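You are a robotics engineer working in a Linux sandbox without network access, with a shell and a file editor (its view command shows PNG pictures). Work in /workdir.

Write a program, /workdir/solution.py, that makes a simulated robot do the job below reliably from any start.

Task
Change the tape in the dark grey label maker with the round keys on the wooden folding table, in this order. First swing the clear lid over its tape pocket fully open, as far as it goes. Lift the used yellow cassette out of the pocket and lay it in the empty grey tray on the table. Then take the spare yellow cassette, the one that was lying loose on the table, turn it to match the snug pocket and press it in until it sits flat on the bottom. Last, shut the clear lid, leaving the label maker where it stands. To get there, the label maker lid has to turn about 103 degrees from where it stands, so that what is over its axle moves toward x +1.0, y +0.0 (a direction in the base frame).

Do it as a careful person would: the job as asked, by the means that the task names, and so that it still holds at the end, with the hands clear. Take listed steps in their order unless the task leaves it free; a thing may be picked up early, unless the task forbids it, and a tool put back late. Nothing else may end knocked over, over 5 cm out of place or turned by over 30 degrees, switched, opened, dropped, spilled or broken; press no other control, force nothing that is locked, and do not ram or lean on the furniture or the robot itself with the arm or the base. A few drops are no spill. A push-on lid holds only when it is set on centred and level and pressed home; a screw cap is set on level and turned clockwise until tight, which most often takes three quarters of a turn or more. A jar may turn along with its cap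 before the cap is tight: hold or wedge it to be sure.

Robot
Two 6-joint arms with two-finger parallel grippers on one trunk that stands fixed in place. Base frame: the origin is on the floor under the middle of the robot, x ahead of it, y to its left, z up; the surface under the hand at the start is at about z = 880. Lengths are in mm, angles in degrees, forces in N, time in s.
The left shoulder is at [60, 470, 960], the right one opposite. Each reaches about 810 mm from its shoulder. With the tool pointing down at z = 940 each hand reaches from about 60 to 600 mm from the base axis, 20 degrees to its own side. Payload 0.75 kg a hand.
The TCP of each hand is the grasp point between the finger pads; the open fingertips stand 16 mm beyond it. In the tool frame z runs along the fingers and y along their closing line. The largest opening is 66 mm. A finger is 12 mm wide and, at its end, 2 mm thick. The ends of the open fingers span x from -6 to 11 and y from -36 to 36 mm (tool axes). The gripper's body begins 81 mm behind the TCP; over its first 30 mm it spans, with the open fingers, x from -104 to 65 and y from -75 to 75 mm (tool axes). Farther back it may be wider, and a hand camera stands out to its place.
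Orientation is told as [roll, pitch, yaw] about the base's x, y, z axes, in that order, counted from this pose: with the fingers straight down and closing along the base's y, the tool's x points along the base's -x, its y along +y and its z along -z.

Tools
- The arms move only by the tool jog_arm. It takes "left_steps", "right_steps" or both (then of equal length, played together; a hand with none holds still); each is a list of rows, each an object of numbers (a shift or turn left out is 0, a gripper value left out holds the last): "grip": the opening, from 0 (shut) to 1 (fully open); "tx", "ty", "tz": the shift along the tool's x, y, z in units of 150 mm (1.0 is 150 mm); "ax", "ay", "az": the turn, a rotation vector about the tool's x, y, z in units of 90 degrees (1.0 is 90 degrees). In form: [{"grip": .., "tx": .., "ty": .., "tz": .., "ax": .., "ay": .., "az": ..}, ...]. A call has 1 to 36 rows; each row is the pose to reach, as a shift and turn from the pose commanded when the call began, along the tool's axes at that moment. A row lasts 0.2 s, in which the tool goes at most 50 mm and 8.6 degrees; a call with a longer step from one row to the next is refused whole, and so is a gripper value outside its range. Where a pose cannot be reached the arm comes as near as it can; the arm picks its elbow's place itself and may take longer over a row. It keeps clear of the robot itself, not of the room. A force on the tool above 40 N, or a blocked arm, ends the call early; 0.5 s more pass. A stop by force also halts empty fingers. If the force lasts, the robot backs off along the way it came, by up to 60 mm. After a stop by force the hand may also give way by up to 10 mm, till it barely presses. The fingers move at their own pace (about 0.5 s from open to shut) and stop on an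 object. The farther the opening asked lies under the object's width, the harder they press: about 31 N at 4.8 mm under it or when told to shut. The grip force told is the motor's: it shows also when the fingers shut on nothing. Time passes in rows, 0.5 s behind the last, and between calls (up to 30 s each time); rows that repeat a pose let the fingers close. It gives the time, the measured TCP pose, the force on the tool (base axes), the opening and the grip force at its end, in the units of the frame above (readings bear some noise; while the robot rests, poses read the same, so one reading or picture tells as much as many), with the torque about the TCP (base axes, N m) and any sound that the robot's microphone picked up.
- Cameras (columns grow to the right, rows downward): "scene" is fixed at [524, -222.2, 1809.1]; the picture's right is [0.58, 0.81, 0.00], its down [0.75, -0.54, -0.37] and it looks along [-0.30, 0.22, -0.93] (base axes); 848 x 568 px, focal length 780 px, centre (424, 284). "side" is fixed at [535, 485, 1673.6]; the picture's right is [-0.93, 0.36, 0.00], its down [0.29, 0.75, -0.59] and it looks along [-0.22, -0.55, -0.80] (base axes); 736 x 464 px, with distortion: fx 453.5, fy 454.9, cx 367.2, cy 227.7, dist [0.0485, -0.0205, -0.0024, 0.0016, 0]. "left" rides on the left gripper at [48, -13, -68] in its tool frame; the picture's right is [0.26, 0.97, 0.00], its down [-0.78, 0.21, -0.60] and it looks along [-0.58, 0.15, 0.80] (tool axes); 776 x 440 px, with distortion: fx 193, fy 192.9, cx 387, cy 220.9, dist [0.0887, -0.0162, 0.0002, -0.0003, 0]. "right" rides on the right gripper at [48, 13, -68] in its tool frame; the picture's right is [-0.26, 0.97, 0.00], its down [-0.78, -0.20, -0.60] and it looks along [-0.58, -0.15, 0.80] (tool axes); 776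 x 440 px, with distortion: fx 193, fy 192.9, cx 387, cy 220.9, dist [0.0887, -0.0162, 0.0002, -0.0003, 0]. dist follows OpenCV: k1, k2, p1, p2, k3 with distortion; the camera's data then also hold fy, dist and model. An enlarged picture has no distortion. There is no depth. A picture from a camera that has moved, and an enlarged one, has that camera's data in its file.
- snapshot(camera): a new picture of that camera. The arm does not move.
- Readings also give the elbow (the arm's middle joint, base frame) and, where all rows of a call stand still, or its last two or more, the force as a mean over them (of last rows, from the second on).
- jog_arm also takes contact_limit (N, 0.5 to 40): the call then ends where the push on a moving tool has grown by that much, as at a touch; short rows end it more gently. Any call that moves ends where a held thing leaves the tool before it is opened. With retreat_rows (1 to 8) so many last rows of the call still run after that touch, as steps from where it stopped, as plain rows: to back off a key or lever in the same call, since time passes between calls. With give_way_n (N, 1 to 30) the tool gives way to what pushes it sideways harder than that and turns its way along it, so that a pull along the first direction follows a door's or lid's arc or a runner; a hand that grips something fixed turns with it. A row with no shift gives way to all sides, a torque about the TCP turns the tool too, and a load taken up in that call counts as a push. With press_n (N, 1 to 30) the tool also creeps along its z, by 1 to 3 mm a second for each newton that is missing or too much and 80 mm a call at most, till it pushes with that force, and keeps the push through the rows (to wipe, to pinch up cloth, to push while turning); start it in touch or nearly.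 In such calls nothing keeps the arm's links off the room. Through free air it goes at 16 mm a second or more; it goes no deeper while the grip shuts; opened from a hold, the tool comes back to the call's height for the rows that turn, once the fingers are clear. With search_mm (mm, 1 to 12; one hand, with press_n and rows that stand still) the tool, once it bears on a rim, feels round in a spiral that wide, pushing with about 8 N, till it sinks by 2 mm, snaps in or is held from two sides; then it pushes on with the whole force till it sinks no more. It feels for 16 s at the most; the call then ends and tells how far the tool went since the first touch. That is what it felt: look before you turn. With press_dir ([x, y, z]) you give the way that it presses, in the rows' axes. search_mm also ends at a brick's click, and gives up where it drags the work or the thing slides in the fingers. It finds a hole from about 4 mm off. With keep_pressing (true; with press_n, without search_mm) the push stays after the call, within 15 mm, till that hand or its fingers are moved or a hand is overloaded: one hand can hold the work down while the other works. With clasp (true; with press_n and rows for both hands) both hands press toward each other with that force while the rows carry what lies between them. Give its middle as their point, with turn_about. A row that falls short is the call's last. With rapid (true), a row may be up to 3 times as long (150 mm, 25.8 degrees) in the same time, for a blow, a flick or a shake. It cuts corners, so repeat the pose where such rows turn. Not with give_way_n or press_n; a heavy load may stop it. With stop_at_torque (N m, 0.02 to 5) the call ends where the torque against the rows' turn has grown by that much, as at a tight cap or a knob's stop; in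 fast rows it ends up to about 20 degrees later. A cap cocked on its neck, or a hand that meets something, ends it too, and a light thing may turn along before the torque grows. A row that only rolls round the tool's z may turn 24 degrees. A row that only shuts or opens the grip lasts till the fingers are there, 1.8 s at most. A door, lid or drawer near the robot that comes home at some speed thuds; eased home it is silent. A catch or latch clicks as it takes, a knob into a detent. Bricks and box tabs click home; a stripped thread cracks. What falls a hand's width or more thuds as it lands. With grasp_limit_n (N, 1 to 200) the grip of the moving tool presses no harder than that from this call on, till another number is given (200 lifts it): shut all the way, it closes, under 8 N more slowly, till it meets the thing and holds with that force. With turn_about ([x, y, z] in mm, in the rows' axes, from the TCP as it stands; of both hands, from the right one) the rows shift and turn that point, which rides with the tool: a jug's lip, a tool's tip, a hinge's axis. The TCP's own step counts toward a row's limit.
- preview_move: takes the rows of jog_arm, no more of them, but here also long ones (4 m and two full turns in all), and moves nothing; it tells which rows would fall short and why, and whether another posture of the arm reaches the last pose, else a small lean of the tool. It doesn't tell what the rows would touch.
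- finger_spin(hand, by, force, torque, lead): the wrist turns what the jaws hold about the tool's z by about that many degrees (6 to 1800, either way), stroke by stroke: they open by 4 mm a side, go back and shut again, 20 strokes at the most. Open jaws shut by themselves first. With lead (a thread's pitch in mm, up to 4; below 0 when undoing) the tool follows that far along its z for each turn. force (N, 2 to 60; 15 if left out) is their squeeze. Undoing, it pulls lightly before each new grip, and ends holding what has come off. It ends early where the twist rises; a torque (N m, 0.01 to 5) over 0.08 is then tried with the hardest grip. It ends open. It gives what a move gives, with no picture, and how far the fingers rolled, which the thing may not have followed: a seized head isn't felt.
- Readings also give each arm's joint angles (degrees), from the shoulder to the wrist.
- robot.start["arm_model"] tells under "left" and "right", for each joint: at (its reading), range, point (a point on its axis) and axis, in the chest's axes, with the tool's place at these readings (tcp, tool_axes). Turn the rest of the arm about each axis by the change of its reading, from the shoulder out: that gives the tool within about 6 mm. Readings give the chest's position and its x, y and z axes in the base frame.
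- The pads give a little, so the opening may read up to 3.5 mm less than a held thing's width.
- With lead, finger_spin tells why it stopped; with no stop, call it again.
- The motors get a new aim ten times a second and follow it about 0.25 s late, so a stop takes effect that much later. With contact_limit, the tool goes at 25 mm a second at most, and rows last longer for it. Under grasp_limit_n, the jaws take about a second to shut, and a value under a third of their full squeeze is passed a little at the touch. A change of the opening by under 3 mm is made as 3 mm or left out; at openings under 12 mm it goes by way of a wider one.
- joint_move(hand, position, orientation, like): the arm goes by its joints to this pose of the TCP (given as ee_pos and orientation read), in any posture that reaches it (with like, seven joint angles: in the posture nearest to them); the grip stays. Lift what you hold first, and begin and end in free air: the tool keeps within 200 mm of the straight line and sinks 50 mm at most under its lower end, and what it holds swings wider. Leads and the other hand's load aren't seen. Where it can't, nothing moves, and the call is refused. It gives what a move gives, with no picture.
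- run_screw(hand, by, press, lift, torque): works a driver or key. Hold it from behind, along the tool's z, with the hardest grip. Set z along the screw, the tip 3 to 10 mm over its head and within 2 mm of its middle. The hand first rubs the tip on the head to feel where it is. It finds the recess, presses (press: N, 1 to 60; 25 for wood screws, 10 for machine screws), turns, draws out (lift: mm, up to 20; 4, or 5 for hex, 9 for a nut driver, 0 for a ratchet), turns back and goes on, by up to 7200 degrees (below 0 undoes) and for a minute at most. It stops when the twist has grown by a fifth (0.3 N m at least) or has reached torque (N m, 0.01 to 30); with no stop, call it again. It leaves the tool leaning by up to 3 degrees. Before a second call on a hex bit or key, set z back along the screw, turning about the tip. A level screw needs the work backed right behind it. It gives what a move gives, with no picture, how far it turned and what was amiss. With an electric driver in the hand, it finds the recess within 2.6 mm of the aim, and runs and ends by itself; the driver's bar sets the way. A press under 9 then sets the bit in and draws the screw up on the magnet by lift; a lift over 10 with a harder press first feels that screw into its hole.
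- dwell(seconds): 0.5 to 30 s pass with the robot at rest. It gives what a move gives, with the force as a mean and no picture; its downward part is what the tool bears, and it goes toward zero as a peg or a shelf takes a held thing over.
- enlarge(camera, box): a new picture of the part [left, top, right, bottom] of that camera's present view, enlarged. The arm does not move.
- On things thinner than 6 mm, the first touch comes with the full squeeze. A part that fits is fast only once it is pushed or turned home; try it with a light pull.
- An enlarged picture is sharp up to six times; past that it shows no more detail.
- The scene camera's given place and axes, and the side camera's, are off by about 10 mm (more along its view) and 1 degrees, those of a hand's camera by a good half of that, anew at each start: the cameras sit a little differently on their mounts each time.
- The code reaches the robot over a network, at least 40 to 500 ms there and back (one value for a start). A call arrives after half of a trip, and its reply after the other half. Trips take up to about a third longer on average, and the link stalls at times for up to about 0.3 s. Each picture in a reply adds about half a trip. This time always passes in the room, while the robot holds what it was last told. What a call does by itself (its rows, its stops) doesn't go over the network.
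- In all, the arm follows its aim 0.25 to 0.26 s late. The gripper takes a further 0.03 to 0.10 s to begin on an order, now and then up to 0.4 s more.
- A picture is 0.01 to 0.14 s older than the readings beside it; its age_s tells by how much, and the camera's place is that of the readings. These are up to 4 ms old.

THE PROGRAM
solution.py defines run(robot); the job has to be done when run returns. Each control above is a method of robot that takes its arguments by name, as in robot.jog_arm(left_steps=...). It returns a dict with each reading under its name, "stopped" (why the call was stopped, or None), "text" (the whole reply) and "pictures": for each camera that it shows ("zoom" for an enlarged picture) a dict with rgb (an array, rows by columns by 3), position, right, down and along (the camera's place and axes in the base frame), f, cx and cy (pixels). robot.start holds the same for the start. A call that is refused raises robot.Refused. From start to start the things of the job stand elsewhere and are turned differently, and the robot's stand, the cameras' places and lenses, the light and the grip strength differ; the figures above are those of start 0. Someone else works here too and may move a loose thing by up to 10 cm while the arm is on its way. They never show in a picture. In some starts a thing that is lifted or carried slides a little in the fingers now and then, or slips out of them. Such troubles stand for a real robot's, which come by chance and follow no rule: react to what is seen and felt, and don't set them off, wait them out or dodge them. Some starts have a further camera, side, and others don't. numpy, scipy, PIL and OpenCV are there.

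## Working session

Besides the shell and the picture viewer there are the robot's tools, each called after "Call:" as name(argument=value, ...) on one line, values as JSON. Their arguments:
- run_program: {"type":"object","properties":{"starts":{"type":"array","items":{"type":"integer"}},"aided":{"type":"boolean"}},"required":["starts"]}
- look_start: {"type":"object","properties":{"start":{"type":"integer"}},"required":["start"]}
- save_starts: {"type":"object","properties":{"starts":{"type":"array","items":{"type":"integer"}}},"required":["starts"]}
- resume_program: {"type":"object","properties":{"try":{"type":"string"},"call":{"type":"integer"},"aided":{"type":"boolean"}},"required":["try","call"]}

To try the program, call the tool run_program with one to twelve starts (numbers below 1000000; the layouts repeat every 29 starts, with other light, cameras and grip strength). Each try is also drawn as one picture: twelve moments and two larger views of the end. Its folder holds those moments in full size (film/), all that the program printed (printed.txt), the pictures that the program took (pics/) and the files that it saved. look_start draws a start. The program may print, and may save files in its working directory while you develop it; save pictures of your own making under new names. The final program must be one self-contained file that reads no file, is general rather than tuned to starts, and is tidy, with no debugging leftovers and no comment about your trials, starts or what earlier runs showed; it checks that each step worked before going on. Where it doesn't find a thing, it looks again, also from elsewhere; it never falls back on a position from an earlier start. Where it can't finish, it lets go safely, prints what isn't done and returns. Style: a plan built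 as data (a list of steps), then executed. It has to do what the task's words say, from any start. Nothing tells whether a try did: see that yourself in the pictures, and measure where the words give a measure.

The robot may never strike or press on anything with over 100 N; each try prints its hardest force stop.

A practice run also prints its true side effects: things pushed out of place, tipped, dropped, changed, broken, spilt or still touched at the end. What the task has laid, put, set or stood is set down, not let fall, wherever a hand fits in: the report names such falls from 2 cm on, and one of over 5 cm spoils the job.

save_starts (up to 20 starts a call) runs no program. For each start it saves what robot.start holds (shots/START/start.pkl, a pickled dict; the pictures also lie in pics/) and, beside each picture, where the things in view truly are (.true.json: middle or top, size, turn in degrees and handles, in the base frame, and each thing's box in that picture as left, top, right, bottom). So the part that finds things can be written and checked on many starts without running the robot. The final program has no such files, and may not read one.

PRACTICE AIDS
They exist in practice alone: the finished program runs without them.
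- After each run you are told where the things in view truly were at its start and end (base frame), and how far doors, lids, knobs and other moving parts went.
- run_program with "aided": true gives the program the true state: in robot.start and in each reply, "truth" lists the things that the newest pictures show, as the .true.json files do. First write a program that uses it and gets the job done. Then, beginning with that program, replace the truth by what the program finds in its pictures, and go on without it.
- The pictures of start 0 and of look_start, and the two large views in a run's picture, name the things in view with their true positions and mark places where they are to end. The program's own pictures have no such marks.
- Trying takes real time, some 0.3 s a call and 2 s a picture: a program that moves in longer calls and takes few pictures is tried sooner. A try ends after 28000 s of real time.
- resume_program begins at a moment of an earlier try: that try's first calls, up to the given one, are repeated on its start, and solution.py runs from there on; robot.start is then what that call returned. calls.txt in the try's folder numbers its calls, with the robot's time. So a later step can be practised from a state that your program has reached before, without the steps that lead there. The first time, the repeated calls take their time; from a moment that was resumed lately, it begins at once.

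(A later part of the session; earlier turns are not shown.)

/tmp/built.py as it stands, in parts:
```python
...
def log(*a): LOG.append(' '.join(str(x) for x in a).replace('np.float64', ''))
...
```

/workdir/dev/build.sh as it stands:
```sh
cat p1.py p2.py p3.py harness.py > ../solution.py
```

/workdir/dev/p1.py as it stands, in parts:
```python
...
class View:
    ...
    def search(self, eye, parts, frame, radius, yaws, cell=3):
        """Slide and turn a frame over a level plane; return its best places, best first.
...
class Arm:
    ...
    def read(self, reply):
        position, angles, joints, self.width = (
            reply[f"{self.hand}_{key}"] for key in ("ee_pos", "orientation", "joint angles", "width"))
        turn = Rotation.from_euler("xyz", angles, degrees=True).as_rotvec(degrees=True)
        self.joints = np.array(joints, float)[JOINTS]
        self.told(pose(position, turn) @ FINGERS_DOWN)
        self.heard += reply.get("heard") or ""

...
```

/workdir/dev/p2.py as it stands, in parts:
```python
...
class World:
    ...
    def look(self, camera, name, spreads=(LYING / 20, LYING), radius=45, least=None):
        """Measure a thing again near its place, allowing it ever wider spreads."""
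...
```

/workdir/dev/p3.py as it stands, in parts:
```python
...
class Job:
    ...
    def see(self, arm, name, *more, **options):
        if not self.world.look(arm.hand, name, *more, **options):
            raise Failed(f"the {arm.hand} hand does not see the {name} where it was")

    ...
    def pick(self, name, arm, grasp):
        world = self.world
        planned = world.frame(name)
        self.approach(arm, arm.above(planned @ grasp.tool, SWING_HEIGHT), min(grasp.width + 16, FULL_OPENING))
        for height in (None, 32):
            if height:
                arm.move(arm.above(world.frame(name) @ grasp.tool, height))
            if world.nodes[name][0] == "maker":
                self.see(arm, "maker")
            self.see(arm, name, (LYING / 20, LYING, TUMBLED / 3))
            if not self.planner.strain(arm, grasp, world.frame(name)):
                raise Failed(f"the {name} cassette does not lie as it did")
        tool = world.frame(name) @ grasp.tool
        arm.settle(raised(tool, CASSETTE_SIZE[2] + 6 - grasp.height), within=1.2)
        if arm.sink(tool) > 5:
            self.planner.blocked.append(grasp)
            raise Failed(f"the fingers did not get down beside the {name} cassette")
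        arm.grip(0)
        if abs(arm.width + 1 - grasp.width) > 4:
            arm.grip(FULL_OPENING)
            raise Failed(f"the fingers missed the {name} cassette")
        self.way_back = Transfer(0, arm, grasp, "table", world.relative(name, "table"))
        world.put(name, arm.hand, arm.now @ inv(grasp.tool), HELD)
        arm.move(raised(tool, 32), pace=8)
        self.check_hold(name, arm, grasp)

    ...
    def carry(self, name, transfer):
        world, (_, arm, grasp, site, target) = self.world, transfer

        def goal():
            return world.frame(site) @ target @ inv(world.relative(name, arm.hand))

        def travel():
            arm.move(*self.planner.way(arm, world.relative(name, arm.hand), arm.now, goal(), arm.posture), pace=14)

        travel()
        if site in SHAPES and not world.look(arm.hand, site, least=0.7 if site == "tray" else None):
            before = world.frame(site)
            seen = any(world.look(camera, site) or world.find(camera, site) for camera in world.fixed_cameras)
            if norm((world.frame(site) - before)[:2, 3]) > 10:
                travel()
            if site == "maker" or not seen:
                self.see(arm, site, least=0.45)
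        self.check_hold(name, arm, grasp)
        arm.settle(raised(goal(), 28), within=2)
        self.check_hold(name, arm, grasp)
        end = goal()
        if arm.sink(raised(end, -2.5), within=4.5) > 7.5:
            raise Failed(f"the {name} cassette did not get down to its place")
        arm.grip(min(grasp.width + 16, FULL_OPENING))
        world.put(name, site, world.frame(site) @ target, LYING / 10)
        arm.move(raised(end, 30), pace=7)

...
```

```bash
cd /workdir/runs && python3 - <<'EOF'
import glob,re,collections
D=collections.defaultdict(list)
for f in sorted(glob.glob('01[5-8]*/log.txt')):
    step=None; n=0
    for l in open(f):
        if l.startswith('=='): step=l[3:18]; n=0
        m=re.match(r'(\d+)\s+obs (\w+) (\w+) (OK|NO) ([\d.,]+)',l)
        if m and 'hold' not in l:
            cam='hand' if m.group(2) in('left','right') else m.group(2)
            name=m.group(3) if m.group(3) not in('left','right') else 'fingers'
            D[(step,cam,name)].append((max(map(float,m.group(5).split(','))),f[:3]+'_'+f.split('start')[1].split('/')[0]+':'+m.group(1)+('!' if m.group(4)=='NO' else '')))
for k,v in D.items():
    v.sort(); print(k,len(v),'med',v[len(v)//2][0],' '.join(f'{a}@{b}' for a,b in v[:6]))
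EOF
```

```text
('find the label ', 'hand', 'fingers') 88 med 0.81 0.64@017_58:10 0.65@016_58:10 0.66@017_11:5 0.66@018_32:10 0.67@016_8:10 0.67@017_8:10
('find the label ', 'scene', 'maker') 22 med 0.77 0.64@015_38:14 0.64@018_44:14 0.67@015_33:14 0.67@015_35:14 0.67@018_74:14 0.69@018_67:14
('find the label ', 'scene', 'tray') 22 med 0.97 0.62@018_44:16 0.7@017_15:16 0.78@015_33:16 0.84@016_4:16 0.85@015_38:16 0.85@018_74:16
('find the label ', 'scene', 'spare') 22 med 0.97 0.69@017_12:18 0.75@015_38:18 0.85@015_47:18 0.87@018_87:18 0.91@016_8:18 0.92@017_8:18
('swing the lid f', 'scene', 'maker') 53 med 0.78 0.64@015_38:19 0.64@015_38:60 0.65@017_11:19 0.65@018_44:19 0.66@015_35:19 0.66@017_14:19
('swing the lid f', 'hand', 'maker') 100 med 0.7 0.3@017_15:29! 0.3@017_15:29! 0.57@017_15:47 0.59@017_12:32 0.62@015_47:30 0.62@016_5:31
('lay the used ca', 'scene', 'tray') 107 med 0.95 0.24@017_15:173! 0.24@017_15:241! 0.24@017_15:315! 0.25@017_15:93! 0.59@018_44:148 0.59@018_44:93
('lay the used ca', 'scene', 'used') 104 med 0.79 0.0@017_14:117! 0.0@017_14:150! 0.0@017_14:183! 0.0@017_14:249! 0.0@017_14:282! 0.0@017_14:315!
('lay the used ca', 'hand', 'maker') 70 med 0.74 0.35@018_44:80! 0.35@018_44:80! 0.35@018_44:82! 0.35@018_44:82! 0.47@018_32:94 0.48@018_87:98
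('lay the used ca', 'hand', 'used') 178 med 0.41 0.0@017_14:107! 0.0@017_14:141! 0.0@017_14:174! 0.0@017_14:207! 0.0@017_14:240! 0.0@017_14:273!
('lay the used ca', 'hand', 'tray') 44 med 0.71 0.53@015_29:82! 0.54@015_29:78! 0.54@015_29:78! 0.54@015_29:82! 0.55@015_29:112! 0.55@015_29:112!
('lay the used ca', 'side', 'tray') 20 med 0.46 0.42@017_15:146! 0.42@017_15:96! 0.43@017_15:244! 0.45@017_15:176! 0.45@017_15:271! 0.45@017_15:316!
('put the spare c', 'scene', 'maker') 64 med 0.77 0.64@015_38:144 0.65@015_38:91 0.66@015_38:116 0.66@017_11:164 0.66@018_44:173 0.67@015_35:138
('put the spare c', 'scene', 'spare') 71 med 0.88 0.0@017_58:121! 0.0@017_58:146! 0.0@017_58:167! 0.16@017_58:145! 0.28@017_58:121! 0.33@016_58:131!
('put the spare c', 'hand', 'spare') 62 med 0.95 0.0@017_58:117! 0.0@017_58:117! 0.0@017_58:117! 0.35@017_58:171! 0.44@017_58:152! 0.5@017_58:154
('put the spare c', 'hand', 'maker') 22 med 0.66 0.5@015_38:122 0.54@015_47:151 0.62@018_64:132 0.63@015_33:130 0.63@018_44:163 0.64@018_67:129
('press the spare', 'hand', 'maker') 48 med 0.74 0.61@017_12:204 0.62@016_5:173 0.63@017_11:170 0.66@015_47:166 0.66@018_87:152 0.71@015_33:155
('press the spare', 'hand', 'spare') 16 med 1.0 0.97@016_4:164 0.98@015_33:156 0.98@015_45:138 0.98@018_32:148 0.99@015_38:160 0.99@015_47:172
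('shut the lid\n', 'scene', 'maker') 39 med 0.75 0.62@015_38:177 0.64@015_38:163 0.64@015_38:164 0.64@018_44:200 0.65@017_11:191 0.66@018_44:188
('shut the lid\n', 'hand', 'maker') 32 med 0.7 0.59@015_35:157 0.59@015_45:146 0.59@017_11:182 0.6@018_74:142 0.61@015_33:163 0.61@016_4:171
('shut the lid\n', 'side', 'maker') 14 med 0.65 0.6@017_11:193 0.6@018_44:202 0.61@018_64:169 0.62@018_32:164 0.62@018_67:166 0.62@018_74:154
('lay the used ca', 'side', 'used') 108 med 0.48 0.0@017_14:126! 0.0@017_14:128! 0.0@017_14:130! 0.0@017_14:159! 0.0@017_14:161! 0.0@017_14:192!
('swing the lid f', 'side', 'maker') 2 med 0.6 0.59@017_15:43 0.6@017_15:38
('lay the used ca', 'scene', 'maker') 1 med 0.67 0.67@018_44:81
```

```bash
cd /workdir/dev && python - <<'EOF'
s=open('p3.py').read()
old='''            if world.nodes[name][0] == "maker":
                self.see(arm, "maker")
'''
new='''            if world.nodes[name][0] == "maker":
                world.look(arm.hand, "maker")
'''
assert old in s; s=s.replace(old,new)
old='''            if site == "maker" or not seen:
'''
new='''            if not seen:
'''
assert old in s; s=s.replace(old,new)
open('p3.py','w').write(s)
EOF
cat p1.py p2.py p3.py > /tmp/final.py; awk 'length>110{print FILENAME": "FNR": "length}' p1.py p2.py p3.py; python - <<'EOF'
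import ast,re,collections
src=open('/tmp/final.py').read(); t=ast.parse(src)
names=collections.Counter(re.findall(r'[A-Za-z_]\w*',src))
for n in ast.walk(t):
    if isinstance(n,(ast.FunctionDef,ast.ClassDef)) and names[n.name]<2: print('unused def',n.name)
    if isinstance(n,ast.Assign):
        for tg in n.targets:
            for x in ast.walk(tg):
                k=getattr(x,'id',None) or getattr(x,'attr',None)
                if k and names[k]<2: print('unused',k,n.lineno)
    if isinstance(n,ast.FunctionDef):
        body=' '.join(ast.unparse(b) for b in n.body)
        for a in n.args.args:
            if a.arg!='self' and not re.search(r'\b'+a.arg+r'\b',body): print('unused arg',n.name,a.arg)
EOF
python -m pyflakes /tmp/final.py 2>&1 | head; grep -n "#" /tmp/final.py | cut -c1-170
```

```text
p1.py: 515: 111
p1.py: 528: 112
p2.py: 154: 114
p2.py: 186: 116
p2.py: 223: 115
p2.py: 230: 116
p2.py: 266: 113
p2.py: 276: 112
p3.py: 16: 112
p3.py: 38: 115
p3.py: 40: 111
p3.py: 84: 112
p3.py: 179: 116
p3.py: 343: 115
p3.py: 446: 112
unused def run
unused def __getitem__
unused arg shut_lid attempt
unused arg remove_used attempt
unused arg insert_spare attempt
unused dilate 203
python3.13: No module named pyflakes
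22:# ---------------------------------------------------------------- geometry
84:# ---------------------------------------------------------------- belief
140:# ---------------------------------------------------------------- pictures
146:SHADES = {  # about 1 more inside a part of that shade than just outside it, or over
273:# ---------------------------------------------------------------- arms
284:STIFFNESS = vec(43, 265, 227, 78, 37, 10)  # N m a radian
285:# How far each joint rests from its command after turning backward, and forward.
488:                # Near full stretch the joints' friction alone can read as the force limit.
547:# ---------------------------------------------------------------- the things
553:# The label maker's frame lies under the middle of its pocket, with x from the keys to the hinge.
566:HANDLE = vec(-70, 0, 20)  # in the lid's frame, which lies on the hinge
568:            (3, 7, 12, 17.7, 20, 20, 20, 20, 20, 17.7, 12, 7, 3)]  # the handle's middle line
575:# The share of its outline that tells a thing from others like it.
578:# Blocks that stand on the table: x from, x to, y from, y to, height.
588:# Spreads of a frame's shift and turn.
825:# ---------------------------------------------------------------- ways to carry a cassette
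830:# Resting places round the label maker, each with its cost: those in front lie near the table's edge.
836:# The more a hand leans, the farther it reaches and the less deep it can grip.
929:# ---------------------------------------------------------------- the job
945:    # -- getting about and looking
1012:    # -- the lid
1118:    # -- the cassettes
1245:    # -- after each step
```

```bash
cd /workdir/dev && cat p1.py p2.py p3.py > ../solution.py && cp ../solution.py final_v1.py && python -c "
import ast;ast.parse(open('/workdir/solution.py').read())" && wc -l ../solution.py && tail -5 ../solution.py
```

```text
1301 ../solution.py
    for number, step in enumerate(PLAN):
        if not carry_out(robot, job, step):
            print("Not done:", "; ".join(rest.words for rest in PLAN[number:]))
            return
    print("The tape is changed and the lid is shut.")
```

Call:
run_program(starts=[20,21,22,23,24])

```text
start 20: the program ran to its end; ended at 274 s after 161 calls; force stops 0; side effects: none; picture: runs/019_start20/film.png
truly, at the start (base frame, mm): label maker lid middle [458.0, 50.0, 925.0], turned to -0.0 degrees (shut 0.0, open 105.0); label tape cassette middle [460.0, 50.0, 905.0], turned -90.0 degrees; odds and ends tray middle [311.0, -209.0, 895.0], turned -89.0 degrees; spare tape cassette middle [423.0, 347.0, 889.0], turned 129.0 degrees; label maker tape bay top [460.0, 50.0, 896.0], turned -90.0 degrees; label maker power key middle [322.0, 85.0, 923.0], slid to -0.0 (shut 0.0, open 4.0); label maker socks key middle [357.0, 90.0, 923.0], slid to -0.0 (shut 0.0, open 4.0); label maker print key middle [322.0, 15.0, 923.0], slid to -0.0 (shut 0.0, open 4.0); label maker sheets key middle [357.0, 10.0, 923.0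], slid to -0.0 (shut 0.0, open 4.0); label maker towels key middle [357.0, 50.0, 923.0], slid to -0.0 (shut 0.0, open 4.0); label maker middle [400.0, 10.0, 900.0], turned -90.0 degrees; stain brush middle [520.0, 240.0, 897.0], turned -80.0 degrees; sponge middle [520.0, 370.0, 896.0]; label maker cord middle [610.0, 62.0, 890.0]; label maker plug middle [640.0, 175.0, 894.0], turned 0.0 degrees; brass door key middle [635.0, 245.0, 881.0], turned -70.0 degrees
truly, at the end (base frame, mm): label maker lid middle [459.0, 49.0, 925.0], turned to -0.0 degrees (shut 0.0, open 105.0); label tape cassette middle [311.0, -208.0, 893.0], turned -119.0 degrees; odds and ends tray middle [311.0, -209.0, 895.0], turned -89.0 degrees; spare tape cassette middle [461.0, 48.0, 905.0], turned 89.0 degrees; label maker tape bay top [461.0, 49.0, 896.0], turned -90.0 degrees; label maker power key middle [323.0, 85.0, 923.0], slid to -0.0 (shut 0.0, open 4.0); label maker socks key middle [358.0, 90.0, 923.0], slid to -0.0 (shut 0.0, open 4.0); yellow dishcloth middle [343.0, -452.0, 881.0], its own corners [[249.0, -358.0, 881.0], [236.0, -526.0, 881.0], [432.0, -542.0, 883.0], [446.0, -375.0, 881.0]], 100% lying open; label maker towels key middle [358.0, 50.0, 923.0], slid to -0.0 (shut 0.0, open 4.0); label maker print key middle [323.0, 15.0, 923.0], slid to -0.0 (shut 0.0, open 4.0); label maker sheets key middle [358.0, 10.0, 923.0], slid to -0.0 (shut 0.0, open 4.0); label maker middle [401.0, 10.0, 900.0], turned -90.0 degrees; stain brush middle [520.0, 240.0, 897.0], turned -80.0 degrees; kitchen scale tare button middle [514.0, -385.0, 899.0], slid to -0.0 (shut 0.0, open 2.0); sponge middle [520.0, 370.0, 896.0]; stain kit drawer middle [447.0, 260.0, 750.0], slid to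 0.0 (shut 0.0, open 336.0)
truly, parts that move: label maker lid turns from 0 (shut) to 105 (open) degrees: -0 at the start, -0 to 105 on the way, -0 at the end; label maker power key slides from 0 (shut) to 4 (open) mm: -0 at the start, -0 to -0 on the way, -0 at the end; label maker socks key slides from 0 (shut) to 4 (open) mm: -0 at the start, -0 to -0 on the way, -0 at the end; label maker print key slides from 0 (shut) to 4 (open) mm: -0 at the start, -0 to -0 on the way, -0 at the end; label maker sheets key slides from 0 (shut) to 4 (open) mm: -0 at the start, -0 to -0 on the way, -0 at the end; label maker towels key slides from 0 (shut) to 4 (open) mm: -0 at the start, -0 to -0 on the way, -0 at the end; kitchen scale tare button slides from 0 (shut) to 2 (open) mm: -0 at the start, -0 to -0 on the way, -0 at the end; sock drawer slides from 0 (shut) to 336 (open) mm: -0 at the start, -0 to -0 on the way, -0 at the end
The tape is changed and the lid is shut.

start 21: the program ran to its end; ended at 255 s after 166 calls; force stops 0; side effects: none; picture: runs/019_start21/film.png
truly, at the start (base frame, mm): label maker lid middle [458.0, 50.0, 925.0], turned to -0.0 degrees (shut 0.0, open 105.0); label tape cassette middle [460.0, 50.0, 905.0], turned -90.0 degrees; odds and ends tray middle [291.0, -240.0, 895.0], turned -179.0 degrees; spare tape cassette middle [380.0, 187.0, 889.0], turned -177.0 degrees; label maker tape bay top [460.0, 50.0, 896.0], turned -90.0 degrees; label maker power key middle [322.0, 85.0, 923.0], slid to -0.0 (shut 0.0, open 4.0); label maker print key middle [322.0, 15.0, 923.0], slid to -0.0 (shut 0.0, open 4.0); label maker socks key middle [357.0, 90.0, 923.0], slid to -0.0 (shut 0.0, open 4.0);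 label maker sheets key middle [357.0, 10.0, 923.0], slid to -0.0 (shut 0.0, open 4.0); label maker towels key middle [357.0, 50.0, 923.0], slid to -0.0 (shut 0.0, open 4.0); label maker middle [400.0, 10.0, 900.0], turned -90.0 degrees; stain brush middle [520.0, 240.0, 897.0], turned -80.0 degrees; yellow dishcloth middle [343.0, -452.0, 881.0], its own corners [[249.0, -358.0, 881.0], [236.0, -526.0, 881.0], [432.0, -542.0, 883.0], [446.0, -375.0, 881.0]], 100% lying open; kitchen scale tare button middle [514.0, -385.0, 899.0], slid to -0.0 (shut 0.0, open 2.0); label maker cord middle [610.0, 62.0, 890.0]; sponge middle [520.0, 370.0, 896.0]
truly, at the end (base frame, mm): label maker lid middle [458.0, 51.0, 925.0], turned to -0.0 degrees (shut 0.0, open 105.0); label tape cassette middle [291.0, -238.0, 893.0], turned -119.0 degrees; odds and ends tray middle [291.0, -240.0, 895.0], turned -179.0 degrees; spare tape cassette middle [462.0, 49.0, 905.0], turned -91.0 degrees; label maker tape bay top [461.0, 51.0, 896.0], turned -90.0 degrees; label maker power key middle [323.0, 87.0, 923.0], slid to -0.0 (shut 0.0, open 4.0); label maker socks key middle [358.0, 91.0, 923.0], slid to -0.0 (shut 0.0, open 4.0); yellow dishcloth middle [343.0, -452.0, 881.0], its own corners [[249.0, -358.0, 881.0], [236.0, -526.0, 881.0], [432.0, -542.0, 883.0], [446.0, -375.0, 881.0]], 100% lying open; label maker towels key middle [358.0, 51.0, 923.0], slid to -0.0 (shut 0.0, open 4.0); label maker print key middle [322.0, 17.0, 923.0], slid to -0.0 (shut 0.0, open 4.0); label maker sheets key middle [357.0, 11.0, 923.0], slid to -0.0 (shut 0.0, open 4.0); label maker middle [400.0, 11.0, 900.0], turned -90.0 degrees; stain brush middle [520.0, 240.0, 897.0], turned -80.0 degrees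; kitchen scale tare button middle [514.0, -385.0, 899.0], slid to -0.0 (shut 0.0, open 2.0); sponge middle [520.0, 370.0, 896.0]; stain kit drawer middle [447.0, 260.0, 750.0], slid to 0.0 (shut 0.0, open 336.0)
truly, parts that move: label maker lid turns from 0 (shut) to 105 (open) degrees: -0 at the start, -0 to 105 on the way, -0 at the end; label maker power key slides from 0 (shut) to 4 (open) mm: -0 at the start, -0 to -0 on the way, -0 at the end; label maker print key slides from 0 (shut) to 4 (open) mm: -0 at the start, -0 to -0 on the way, -0 at the end; label maker socks key slides from 0 (shut) to 4 (open) mm: -0 at the start, -0 to -0 on the way, -0 at the end; label maker sheets key slides from 0 (shut) to 4 (open) mm: -0 at the start, -0 to -0 on the way, -0 at the end; label maker towels key slides from 0 (shut) to 4 (open) mm: -0 at the start, -0 to -0 on the way, -0 at the end; kitchen scale tare button slides from 0 (shut) to 2 (open) mm: -0 at the start, -0 to -0 on the way, -0 at the end; stain kit drawer slides from 0 (shut) to 336 (open) mm: 0 at the start, 0 to 0 on the way, 0 at the end
The tape is changed and the lid is shut.

start 22: the program ran to its end; ended at 267 s after 185 calls; force stops 0; side effects: none; picture: runs/019_start22/film.png
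truly, at the start (base frame, mm): label maker lid middle [458.0, 50.0, 925.0], turned to -0.0 degrees (shut 0.0, open 105.0); label tape cassette middle [460.0, 50.0, 905.0], turned -90.0 degrees; odds and ends tray middle [366.0, -218.0, 895.0], turned 161.0 degrees; spare tape cassette middle [379.0, 285.0, 889.0], turned 21.0 degrees; label maker tape bay top [460.0, 50.0, 896.0], turned -90.0 degrees; label maker print key middle [322.0, 15.0, 923.0], slid to -0.0 (shut 0.0, open 4.0); label maker sheets key middle [357.0, 10.0, 923.0], slid to -0.0 (shut 0.0, open 4.0); label maker power key middle [322.0, 85.0, 923.0], slid to -0.0 (shut 0.0, open 4.0); label maker socks key middle [357.0, 90.0, 923.0], slid to -0.0 (shut 0.0, open 4.0); label maker towels key middle [357.0, 50.0, 923.0], slid to -0.0 (shut 0.0, open 4.0); label maker middle [400.0, 10.0, 900.0], turned -90.0 degrees; stain brush middle [520.0, 240.0, 897.0], turned -80.0 degrees; sponge middle [520.0, 370.0, 896.0]; label maker plug middle [640.0, 175.0, 894.0], turned 0.0 degrees; label maker cord middle [610.0, 62.0, 890.0]; brass door key middle [635.0, 245.0, 881.0], turned -70.0 degrees
truly, at the end (base frame, mm): label maker lid middle [459.0, 48.0, 925.0], turned to -0.0 degrees (shut 0.0, open 105.0); label tape cassette middle [364.0, -215.0, 893.0], turned -139.0 degrees; odds and ends tray middle [366.0, -218.0, 895.0], turned 161.0 degrees; spare tape cassette middle [462.0, 47.0, 905.0], turned -91.0 degrees; label maker tape bay top [461.0, 48.0, 896.0], turned -91.0 degrees; label maker power key middle [324.0, 86.0, 923.0], slid to -0.0 (shut 0.0, open 4.0); label maker socks key middle [359.0, 90.0, 923.0], slid to -0.0 (shut 0.0, open 4.0); label maker towels key middle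 [358.0, 50.0, 923.0], slid to -0.0 (shut 0.0, open 4.0); yellow dishcloth middle [343.0, -452.0, 881.0], its own corners [[249.0, -358.0, 881.0], [236.0, -526.0, 881.0], [432.0, -542.0, 883.0], [446.0, -375.0, 881.0]], 100% lying open; label maker print key middle [322.0, 16.0, 923.0], slid to -0.0 (shut 0.0, open 4.0); label maker sheets key middle [357.0, 10.0, 923.0], slid to -0.0 (shut 0.0, open 4.0); label maker middle [400.0, 9.0, 900.0], turned -91.0 degrees; stain brush middle [520.0, 240.0, 897.0], turned -80.0 degrees; kitchen scale tare button middle [514.0, -385.0, 899.0], slid to -0.0 (shut 0.0, open 2.0); sponge middle [520.0, 370.0, 896.0]; stain kit drawer middle [447.0, 260.0, 750.0], slid to 0.0 (shut 0.0, open 336.0)
truly, parts that move: label maker lid turns from 0 (shut) to 105 (open) degrees: -0 at the start, -0 to 105 on the way, -0 at the end; label maker print key slides from 0 (shut) to 4 (open) mm: -0 at the start, -0 to -0 on the way, -0 at the end; label maker sheets key slides from 0 (shut) to 4 (open) mm: -0 at the start, -0 to -0 on the way, -0 at the end; label maker power key slides from 0 (shut) to 4 (open) mm: -0 at the start, -0 to -0 on the way, -0 at the end; label maker socks key slides from 0 (shut) to 4 (open) mm: -0 at the start, -0 to -0 on the way, -0 at the end; label maker towels key slides from 0 (shut) to 4 (open) mm: -0 at the start, -0 to -0 on the way, -0 at the end; kitchen scale tare button slides from 0 (shut) to 2 (open) mm: -0 at the start, -0 to -0 on the way, -0 at the end; sock drawer slides from 0 (shut) to 336 (open) mm: -0 at the start, -0 to -0 on the way, -0 at the end
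swing the lid fully open: the right hand does not see the maker where it was
swing the lid fully open: not done yet
The tape is changed and the lid is shut.

start 23: the program ran to its end; ended at 250 s after 162 calls; force stops 0; side effects: none; picture: runs/019_start23/film.png
truly, at the start (base frame, mm): label maker lid middle [508.0, 50.0, 925.0], turned to -0.0 degrees (shut 0.0, open 105.0); label tape cassette middle [510.0, 50.0, 905.0], turned -90.0 degrees; odds and ends tray middle [367.0, -216.0, 895.0], turned 159.0 degrees; spare tape cassette middle [411.0, 202.0, 889.0], turned -177.0 degrees; label maker tape bay top [510.0, 50.0, 896.0], turned -90.0 degrees; label maker power key middle [372.0, 85.0, 923.0], slid to -0.0 (shut 0.0, open 4.0); label maker socks key middle [407.0, 90.0, 923.0], slid to -0.0 (shut 0.0, open 4.0); label maker print key middle [372.0, 15.0, 923.0], slid to -0.0 (shut 0.0, open 4.0); label maker towels key middle [407.0, 50.0, 923.0], slid to -0.0 (shut 0.0, open 4.0); label maker sheets key middle [407.0, 10.0, 923.0], slid to -0.0 (shut 0.0, open 4.0); label maker middle [450.0, 10.0, 900.0], turned -90.0 degrees; stain brush middle [570.0, 240.0, 897.0], turned -80.0 degrees; sponge middle [570.0, 370.0, 896.0]; yellow dishcloth middle [393.0, -452.0, 881.0], its own corners [[299.0, -358.0, 881.0], [286.0, -526.0, 881.0], [482.0, -542.0, 883.0], [496.0, -375.0, 881.0]], 100% lying open; label maker cord middle [660.0, 62.0, 890.0]; label maker plug middle [690.0, 175.0, 894.0], turned 0.0 degrees
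truly, at the end (base frame, mm): label maker lid middle [508.0, 48.0, 925.0], turned to -0.0 degrees (shut 0.0, open 105.0); label tape cassette middle [366.0, -217.0, 893.0], turned -141.0 degrees; odds and ends tray middle [365.0, -218.0, 895.0], turned 159.0 degrees; spare tape cassette middle [512.0, 47.0, 905.0], turned -91.0 degrees; label maker tape bay top [510.0, 48.0, 896.0], turned -91.0 degrees; label maker power key middle [372.0, 85.0, 923.0], slid to -0.0 (shut 0.0, open 4.0); label maker socks key middle [407.0, 89.0, 923.0], slid to -0.0 (shut 0.0, open 4.0); yellow dishcloth middle [393.0, -452.0, 881.0], its own corners [[299.0, -358.0, 881.0], [286.0, -526.0, 881.0], [482.0, -542.0, 883.0], [496.0, -375.0, 881.0]], 100% lying open; label maker towels key middle [407.0, 49.0, 923.0], slid to -0.0 (shut 0.0, open 4.0); label maker print key middle [371.0, 15.0, 923.0], slid to -0.0 (shut 0.0, open 4.0); label maker sheets key middle [406.0, 9.0, 923.0], slid to -0.0 (shut 0.0, open 4.0); label maker middle [449.0, 9.0, 900.0], turned -91.0 degrees; stain brush middle [570.0, 240.0, 897.0], turned -80.0 degrees
truly, parts that move: label maker lid turns from 0 (shut) to 105 (open) degrees: -0 at the start, -0 to 105 on the way, -0 at the end; label maker power key slides from 0 (shut) to 4 (open) mm: -0 at the start, -0 to -0 on the way, -0 at the end; label maker socks key slides from 0 (shut) to 4 (open) mm: -0 at the start, -0 to -0 on the way, -0 at the end; label maker print key slides from 0 (shut) to 4 (open) mm: -0 at the start, -0 to -0 on the way, -0 at the end; label maker towels key slides from 0 (shut) to 4 (open) mm: -0 at the start, -0 to -0 on the way, -0 at the end; label maker sheets key slides from 0 (shut) to 4 (open) mm: -0 at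 the start, -0 to -0 on the way, -0 at the end; kitchen scale tare button slides from 0 (shut) to 2 (open) mm: -0 at the start, -0 to -0 on the way, -0 at the end; sock drawer slides from 0 (shut) to 336 (open) mm: -0 at the start, -0 to -0 on the way, -0 at the end
The tape is changed and the lid is shut.

start 24: the program ran to its end; ended at 275 s after 177 calls; force stops 0; side effects: none; picture: runs/019_start24/film.png
truly, at the start (base frame, mm): label maker lid middle [458.0, 50.0, 925.0], turned to -0.0 degrees (shut 0.0, open 105.0); label tape cassette middle [460.0, 50.0, 905.0], turned -90.0 degrees; odds and ends tray middle [341.0, -260.0, 895.0], turned -14.0 degrees; spare tape cassette middle [422.0, 293.0, 889.0], turned -124.0 degrees; label maker tape bay top [460.0, 50.0, 896.0], turned -90.0 degrees; label maker power key middle [322.0, 85.0, 923.0], slid to -0.0 (shut 0.0, open 4.0); label maker socks key middle [357.0, 90.0, 923.0], slid to -0.0 (shut 0.0, open 4.0); label maker print key middle [322.0, 15.0, 923.0], slid to -0.0 (shut 0.0, open 4.0); label maker sheets key middle [357.0, 10.0, 923.0], slid to -0.0 (shut 0.0, open 4.0); label maker towels key middle [357.0, 50.0, 923.0], slid to -0.0 (shut 0.0, open 4.0); label maker middle [400.0, 10.0, 900.0], turned -90.0 degrees; stain brush middle [520.0, 240.0, 897.0], turned -80.0 degrees; sponge middle [520.0, 370.0, 896.0]; label maker cord middle [610.0, 62.0, 890.0]; label maker plug middle [640.0, 175.0, 894.0], turned 0.0 degrees; brass door key middle [635.0, 245.0, 881.0], turned -70.0 degrees
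truly, at the end (base frame, mm): label maker lid middle [458.0, 50.0, 925.0], turned to -0.0 degrees (shut 0.0, open 105.0); label tape cassette middle [342.0, -259.0, 893.0], turned -135.0 degrees; odds and ends tray middle [341.0, -260.0, 895.0], turned -14.0 degrees; spare tape cassette middle [461.0, 50.0, 905.0], turned -91.0 degrees; label maker tape bay top [460.0, 50.0, 896.0], turned -91.0 degrees; label maker power key middle [323.0, 88.0, 923.0], slid to -0.0 (shut 0.0, open 4.0); label maker socks key middle [358.0, 92.0, 923.0], slid to -0.0 (shut 0.0, open 4.0); label maker towels key middle [357.0, 52.0, 923.0], slid to -0.0 (shut 0.0, open 4.0); yellow dishcloth middle [343.0, -452.0, 881.0], its own corners [[249.0, -358.0, 881.0], [236.0, -526.0, 881.0], [432.0, -542.0, 883.0], [446.0, -375.0, 881.0]], 100% lying open; label maker print key middle [321.0, 18.0, 923.0], slid to -0.0 (shut 0.0, open 4.0); label maker sheets key middle [356.0, 12.0, 923.0], slid to -0.0 (shut 0.0, open 4.0); label maker middle [399.0, 11.0, 900.0], turned -91.0 degrees; stain brush middle [520.0, 240.0, 897.0], turned -80.0 degrees; sponge middle [520.0, 370.0, 896.0]; kitchen scale tare button middle [514.0, -385.0, 899.0], slid to -0.0 (shut 0.0, open 2.0); stain kit drawer middle [447.0, 260.0, 750.0], slid to 0.0 (shut 0.0, open 336.0)
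truly, parts that move: label maker lid turns from 0 (shut) to 105 (open) degrees: -0 at the start, -0 to 105 on the way, -0 at the end; label maker power key slides from 0 (shut) to 4 (open) mm: -0 at the start, -0 to -0 on the way, -0 at the end; label maker socks key slides from 0 (shut) to 4 (open) mm: -0 at the start, -0 to -0 on the way, -0 at the end; label maker print key slides from 0 (shut) to 4 (open) mm: -0 at the start, -0 to -0 on the way, -0 at the end; label maker sheets key slides from 0 (shut) to 4 (open) mm: -0 at the start, -0 to -0 on the way, -0 at the end; label maker towels key slides from 0 (shut) to 4 (open) mm: -0 at the start, -0 to -0 on the way, -0 at the end; kitchen scale tare button slides from 0 (shut) to 2 (open) mm: -0 at the start, -0 to -0 on the way, -0 at the end; sock drawer slides from 0 (shut) to 336 (open) mm: -0 at the start, -0 to -0 on the way, -0 at the end
lay the used cassette in the tray: the right hand does not see the used where it was
lay the used cassette in the tray: not done yet
The tape is changed and the lid is shut.
```

```bash
cd /workdir && cmp solution.py dev/final_v1.py && echo same; ls runs/019_start22 runs/019_start22/pics | head -100 | tr '\n' ' '; echo; sed -n 15,45p runs/019_start22/calls.txt | cut -c1-160
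```

```text
same
runs/019_start22: calls.txt film film.png pics printed.txt solution.py  runs/019_start22/pics: 000_left.json 000_left.png 000_right.json 000_right.png 000_scene.json 000_scene.png 000_side.json 000_side.png 006_zoom.json 006_zoom.png 008_zoom.json 008_zoom.png 011_zoom.json 011_zoom.png 014_zoom.json 014_zoom.png 015_zoom.json 015_zoom.png 016_zoom.json 016_zoom.png 017_zoom.json 017_zoom.png 018_zoom.json 018_zoom.png 019_zoom.json 019_zoom.png 020_zoom.json 020_zoom.png 021_zoom.json 021_zoom.png 025_zoom.json 025_zoom.png 028_zoom.json 028_zoom.png 029_zoom.json 029_zoom.png 030_zoom.json 030_zoom.png 031_zoom.json 031_zoom.png 032_zoom.json 032_zoom.png 033_zoom.json 033_zoom.png 034_zoom.json 034_zoom.png 035_zoom.json 035_zoom.png 036_zoom.json 036_zoom.png 040_zoom.json 040_zoom.png 050_zoom.json 050_zoom.png 052_zoom.json 052_zoom.png 060_zoom.json 060_zoom.png 062_zoom.json 062_zoom.png 095_zoom.json 095_zoom.png 096_zoom.json 096_zoom.png 097_zoom.json 097_zoom.png 098_zoom.json 098_zoom.png 099_zoom.json 099_zoom.png 103_zoom.json 103_zoom.png 104_zoom.json 104_zoom.png 106_zoom.json 106_zoom.png 107_zoom.json 107_zoom.png 113_zoom.json 113_zoom.png 116_zoom.json 116_zoom.png 117_zoom.json 117_zoom.png 119_zoom.json 119_zoom.png 126_zoom.json 126_zoom.png 127_zoom.json 127_zoom.png 131_zoom.json 
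15 14.8 s enlarge
16 15.2 s enlarge
17 15.4 s enlarge
18 15.7 s enlarge
19 15.9 s enlarge
20 18.9 s jog_arm
21 20.8 s joint_move
22 20.9 s enlarge
23 24.3 s joint_move
24 24.4 s enlarge
25 24.6 s enlarge
26 24.9 s enlarge
27 25.4 s enlarge
28 25.6 s enlarge
29 25.9 s enlarge
30 26.1 s enlarge
31 26.3 s enlarge
32 26.9 s enlarge
33 30.0 s jog_arm
34 32.1 s joint_move
35 32.2 s enlarge
36 35.1 s jog_arm
37 42.8 s jog_arm
38 44.0 s jog_arm
39 45.9 s jog_arm
40 47.4 s joint_move
41 49.3 s joint_move
42 49.4 s enlarge
43 52.5 s jog_arm
44 52.6 s enlarge
45 54.2 s jog_arm
```

View /workdir/runs/019_start24/film.png

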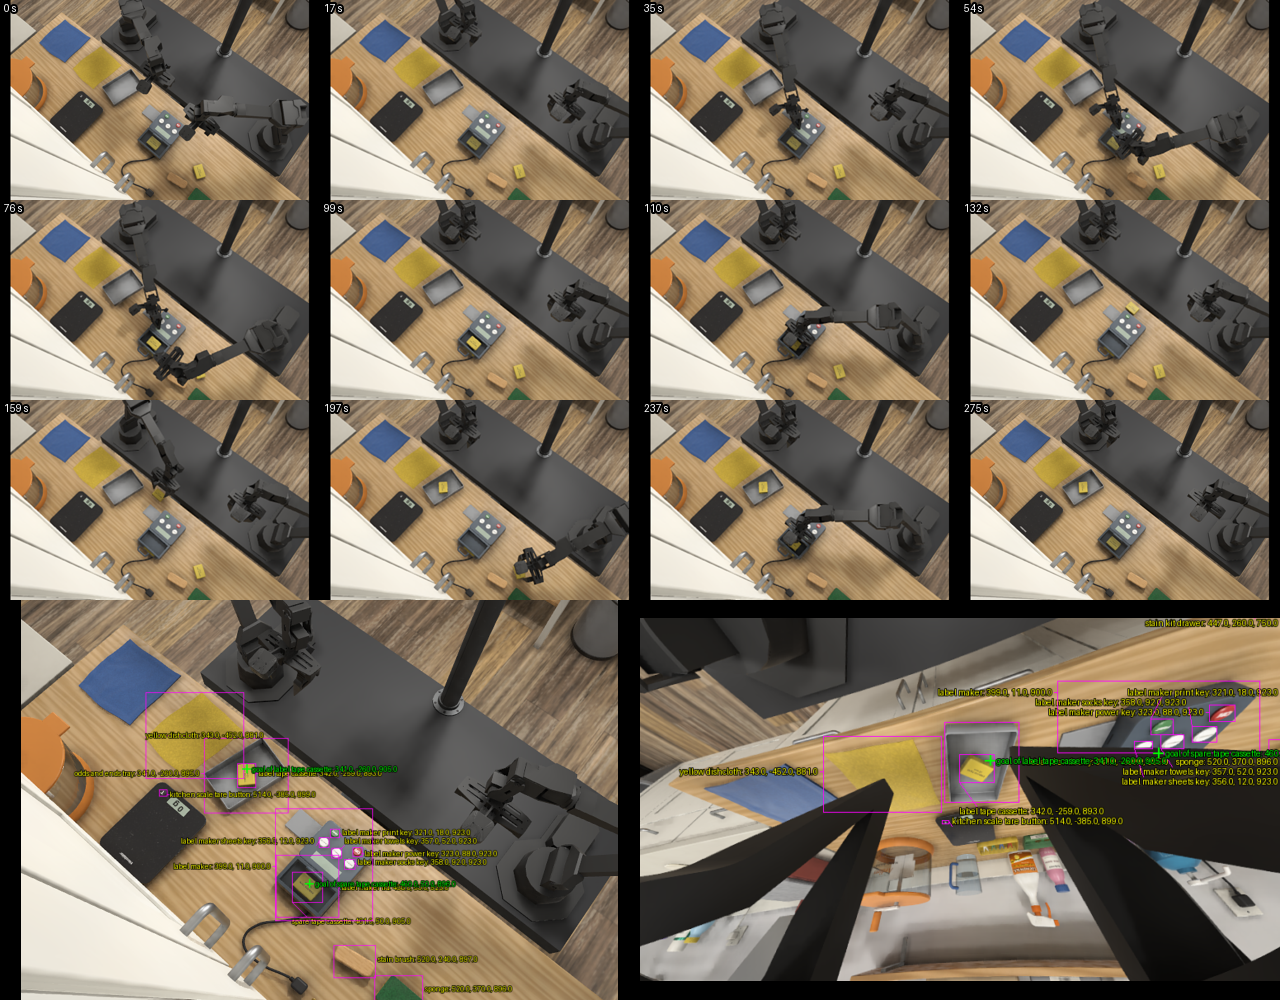

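```bash
cd /workdir/dev && sh build.sh
```

```text
(no output)
```

Call:
run_program(starts=[22,24], aided=true)

```text
start 22: the program ran to its end; ended at 274 s after 187 calls; force stops 0; side effects: none; picture: runs/020_start22/film.png
truly, at the start (base frame, mm): label maker lid middle [458.0, 50.0, 925.0], turned to -0.0 degrees (shut 0.0, open 105.0); label tape cassette middle [460.0, 50.0, 905.0], turned -90.0 degrees; odds and ends tray middle [366.0, -218.0, 895.0], turned 161.0 degrees; spare tape cassette middle [379.0, 285.0, 889.0], turned 21.0 degrees; label maker tape bay top [460.0, 50.0, 896.0], turned -90.0 degrees; label maker print key middle [322.0, 15.0, 923.0], slid to -0.0 (shut 0.0, open 4.0); label maker sheets key middle [357.0, 10.0, 923.0], slid to -0.0 (shut 0.0, open 4.0); label maker power key middle [322.0, 85.0, 923.0], slid to -0.0 (shut 0.0, open 4.0); label maker socks key middle [357.0, 90.0, 923.0], slid to -0.0 (shut 0.0, open 4.0); label maker towels key middle [357.0, 50.0, 923.0], slid to -0.0 (shut 0.0, open 4.0); label maker middle [400.0, 10.0, 900.0], turned -90.0 degrees; stain brush middle [520.0, 240.0, 897.0], turned -80.0 degrees; sponge middle [520.0, 370.0, 896.0]; label maker plug middle [640.0, 175.0, 894.0], turned 0.0 degrees; label maker cord middle [610.0, 62.0, 890.0]; brass door key middle [635.0, 245.0, 881.0], turned -70.0 degrees
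truly, at the end (base frame, mm): label maker lid middle [459.0, 49.0, 925.0], turned to -0.0 degrees (shut 0.0, open 105.0); label tape cassette middle [364.0, -217.0, 893.0], turned -139.0 degrees; odds and ends tray middle [366.0, -218.0, 895.0], turned 161.0 degrees; spare tape cassette middle [463.0, 49.0, 905.0], turned -91.0 degrees; label maker tape bay top [461.0, 49.0, 896.0], turned -91.0 degrees; label maker power key middle [324.0, 86.0, 923.0], slid to -0.0 (shut 0.0, open 4.0); label maker socks key middle [359.0, 91.0, 923.0], slid to -0.0 (shut 0.0, open 4.0); label maker towels key middle [358.0, 51.0, 923.0], slid to -0.0 (shut 0.0, open 4.0); yellow dishcloth middle [343.0, -452.0, 881.0], its own corners [[249.0, -358.0, 881.0], [236.0, -526.0, 881.0], [432.0, -542.0, 883.0], [446.0, -375.0, 881.0]], 100% lying open; label maker print key middle [323.0, 16.0, 923.0], slid to -0.0 (shut 0.0, open 4.0); label maker sheets key middle [358.0, 11.0, 923.0], slid to -0.0 (shut 0.0, open 4.0); label maker middle [400.0, 10.0, 900.0], turned -91.0 degrees; stain brush middle [520.0, 240.0, 897.0], turned -80.0 degrees; kitchen scale tare button middle [514.0, -385.0, 899.0], slid to -0.0 (shut 0.0, open 2.0); sponge middle [520.0, 370.0, 896.0]; stain kit drawer middle [447.0, 260.0, 750.0], slid to 0.0 (shut 0.0, open 336.0)
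truly, parts that move: label maker lid turns from 0 (shut) to 105 (open) degrees: -0 at the start, -0 to 105 on the way, -0 at the end; label maker print key slides from 0 (shut) to 4 (open) mm: -0 at the start, -0 to -0 on the way, -0 at the end; label maker sheets key slides from 0 (shut) to 4 (open) mm: -0 at the start, -0 to -0 on the way, -0 at the end; label maker power key slides from 0 (shut) to 4 (open) mm: -0 at the start, -0 to -0 on the way, -0 at the end; label maker socks key slides from 0 (shut) to 4 (open) mm: -0 at the start, -0 to -0 on the way, -0 at the end; label maker towels key slides from 0 (shut) to 4 (open) mm: -0 at the start, -0 to -0 on the way, -0 at the end; kitchen scale tare button slides from 0 (shut) to 2 (open) mm: -0 at the start, -0 to -0 on the way, -0 at the end; sock drawer slides from 0 (shut) to 336 (open) mm: -0 at the start, -0 to -0 on the way, -0 at the end
swing the lid fully open: the right hand does not see the maker where it was
swing the lid fully open: not done yet
The tape is changed and the lid is shut.

start 24: the program ran to its end; ended at 263 s after 168 calls; force stops 0; side effects: none; picture: runs/020_start24/film.png
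truly, at the start (base frame, mm): label maker lid middle [458.0, 50.0, 925.0], turned to -0.0 degrees (shut 0.0, open 105.0); label tape cassette middle [460.0, 50.0, 905.0], turned -90.0 degrees; odds and ends tray middle [341.0, -260.0, 895.0], turned -14.0 degrees; spare tape cassette middle [422.0, 293.0, 889.0], turned -124.0 degrees; label maker tape bay top [460.0, 50.0, 896.0], turned -90.0 degrees; label maker power key middle [322.0, 85.0, 923.0], slid to -0.0 (shut 0.0, open 4.0); label maker socks key middle [357.0, 90.0, 923.0], slid to -0.0 (shut 0.0, open 4.0); label maker print key middle [322.0, 15.0, 923.0], slid to -0.0 (shut 0.0, open 4.0); label maker sheets key middle [357.0, 10.0, 923.0], slid to -0.0 (shut 0.0, open 4.0); label maker towels key middle [357.0, 50.0, 923.0], slid to -0.0 (shut 0.0, open 4.0); label maker middle [400.0, 10.0, 900.0], turned -90.0 degrees; stain brush middle [520.0, 240.0, 897.0], turned -80.0 degrees; sponge middle [520.0, 370.0, 896.0]; label maker cord middle [610.0, 62.0, 890.0]; label maker plug middle [640.0, 175.0, 894.0], turned 0.0 degrees; brass door key middle [635.0, 245.0, 881.0], turned -70.0 degrees
truly, at the end (base frame, mm): label maker lid middle [458.0, 49.0, 925.0], turned to -0.0 degrees (shut 0.0, open 105.0); label tape cassette middle [340.0, -260.0, 893.0], turned -134.0 degrees; odds and ends tray middle [340.0, -261.0, 895.0], turned -14.0 degrees; spare tape cassette middle [461.0, 48.0, 905.0], turned -91.0 degrees; label maker tape bay top [460.0, 49.0, 896.0], turned -90.0 degrees; label maker power key middle [322.0, 85.0, 923.0], slid to -0.0 (shut 0.0, open 4.0); label maker socks key middle [357.0, 90.0, 923.0], slid to -0.0 (shut 0.0, open 4.0); label maker towels key middle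 [357.0, 50.0, 923.0], slid to -0.0 (shut 0.0, open 4.0); yellow dishcloth middle [343.0, -452.0, 881.0], its own corners [[249.0, -358.0, 881.0], [236.0, -526.0, 881.0], [432.0, -542.0, 883.0], [446.0, -375.0, 881.0]], 100% lying open; label maker print key middle [322.0, 15.0, 923.0], slid to -0.0 (shut 0.0, open 4.0); label maker sheets key middle [357.0, 10.0, 923.0], slid to -0.0 (shut 0.0, open 4.0); label maker middle [400.0, 10.0, 900.0], turned -90.0 degrees; stain brush middle [520.0, 240.0, 897.0], turned -80.0 degrees; sponge middle [520.0, 370.0, 896.0]; kitchen scale tare button middle [514.0, -385.0, 899.0], slid to -0.0 (shut 0.0, open 2.0); stain kit drawer middle [447.0, 260.0, 750.0], slid to 0.0 (shut 0.0, open 336.0)
truly, parts that move: label maker lid turns from 0 (shut) to 105 (open) degrees: -0 at the start, -0 to 105 on the way, -0 at the end; label maker power key slides from 0 (shut) to 4 (open) mm: -0 at the start, -0 to -0 on the way, -0 at the end; label maker socks key slides from 0 (shut) to 4 (open) mm: -0 at the start, -0 to -0 on the way, -0 at the end; label maker print key slides from 0 (shut) to 4 (open) mm: -0 at the start, -0 to -0 on the way, -0 at the end; label maker sheets key slides from 0 (shut) to 4 (open) mm: -0 at the start, -0 to -0 on the way, -0 at the end; label maker towels key slides from 0 (shut) to 4 (open) mm: -0 at the start, -0 to -0 on the way, -0 at the end; kitchen scale tare button slides from 0 (shut) to 2 (open) mm: -0 at the start, -0 to -0 on the way, -0 at the end; sock drawer slides from 0 (shut) to 336 (open) mm: -0 at the start, -0 to -0 on the way, -0 at the end
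The tape is changed and the lid is shut.
```

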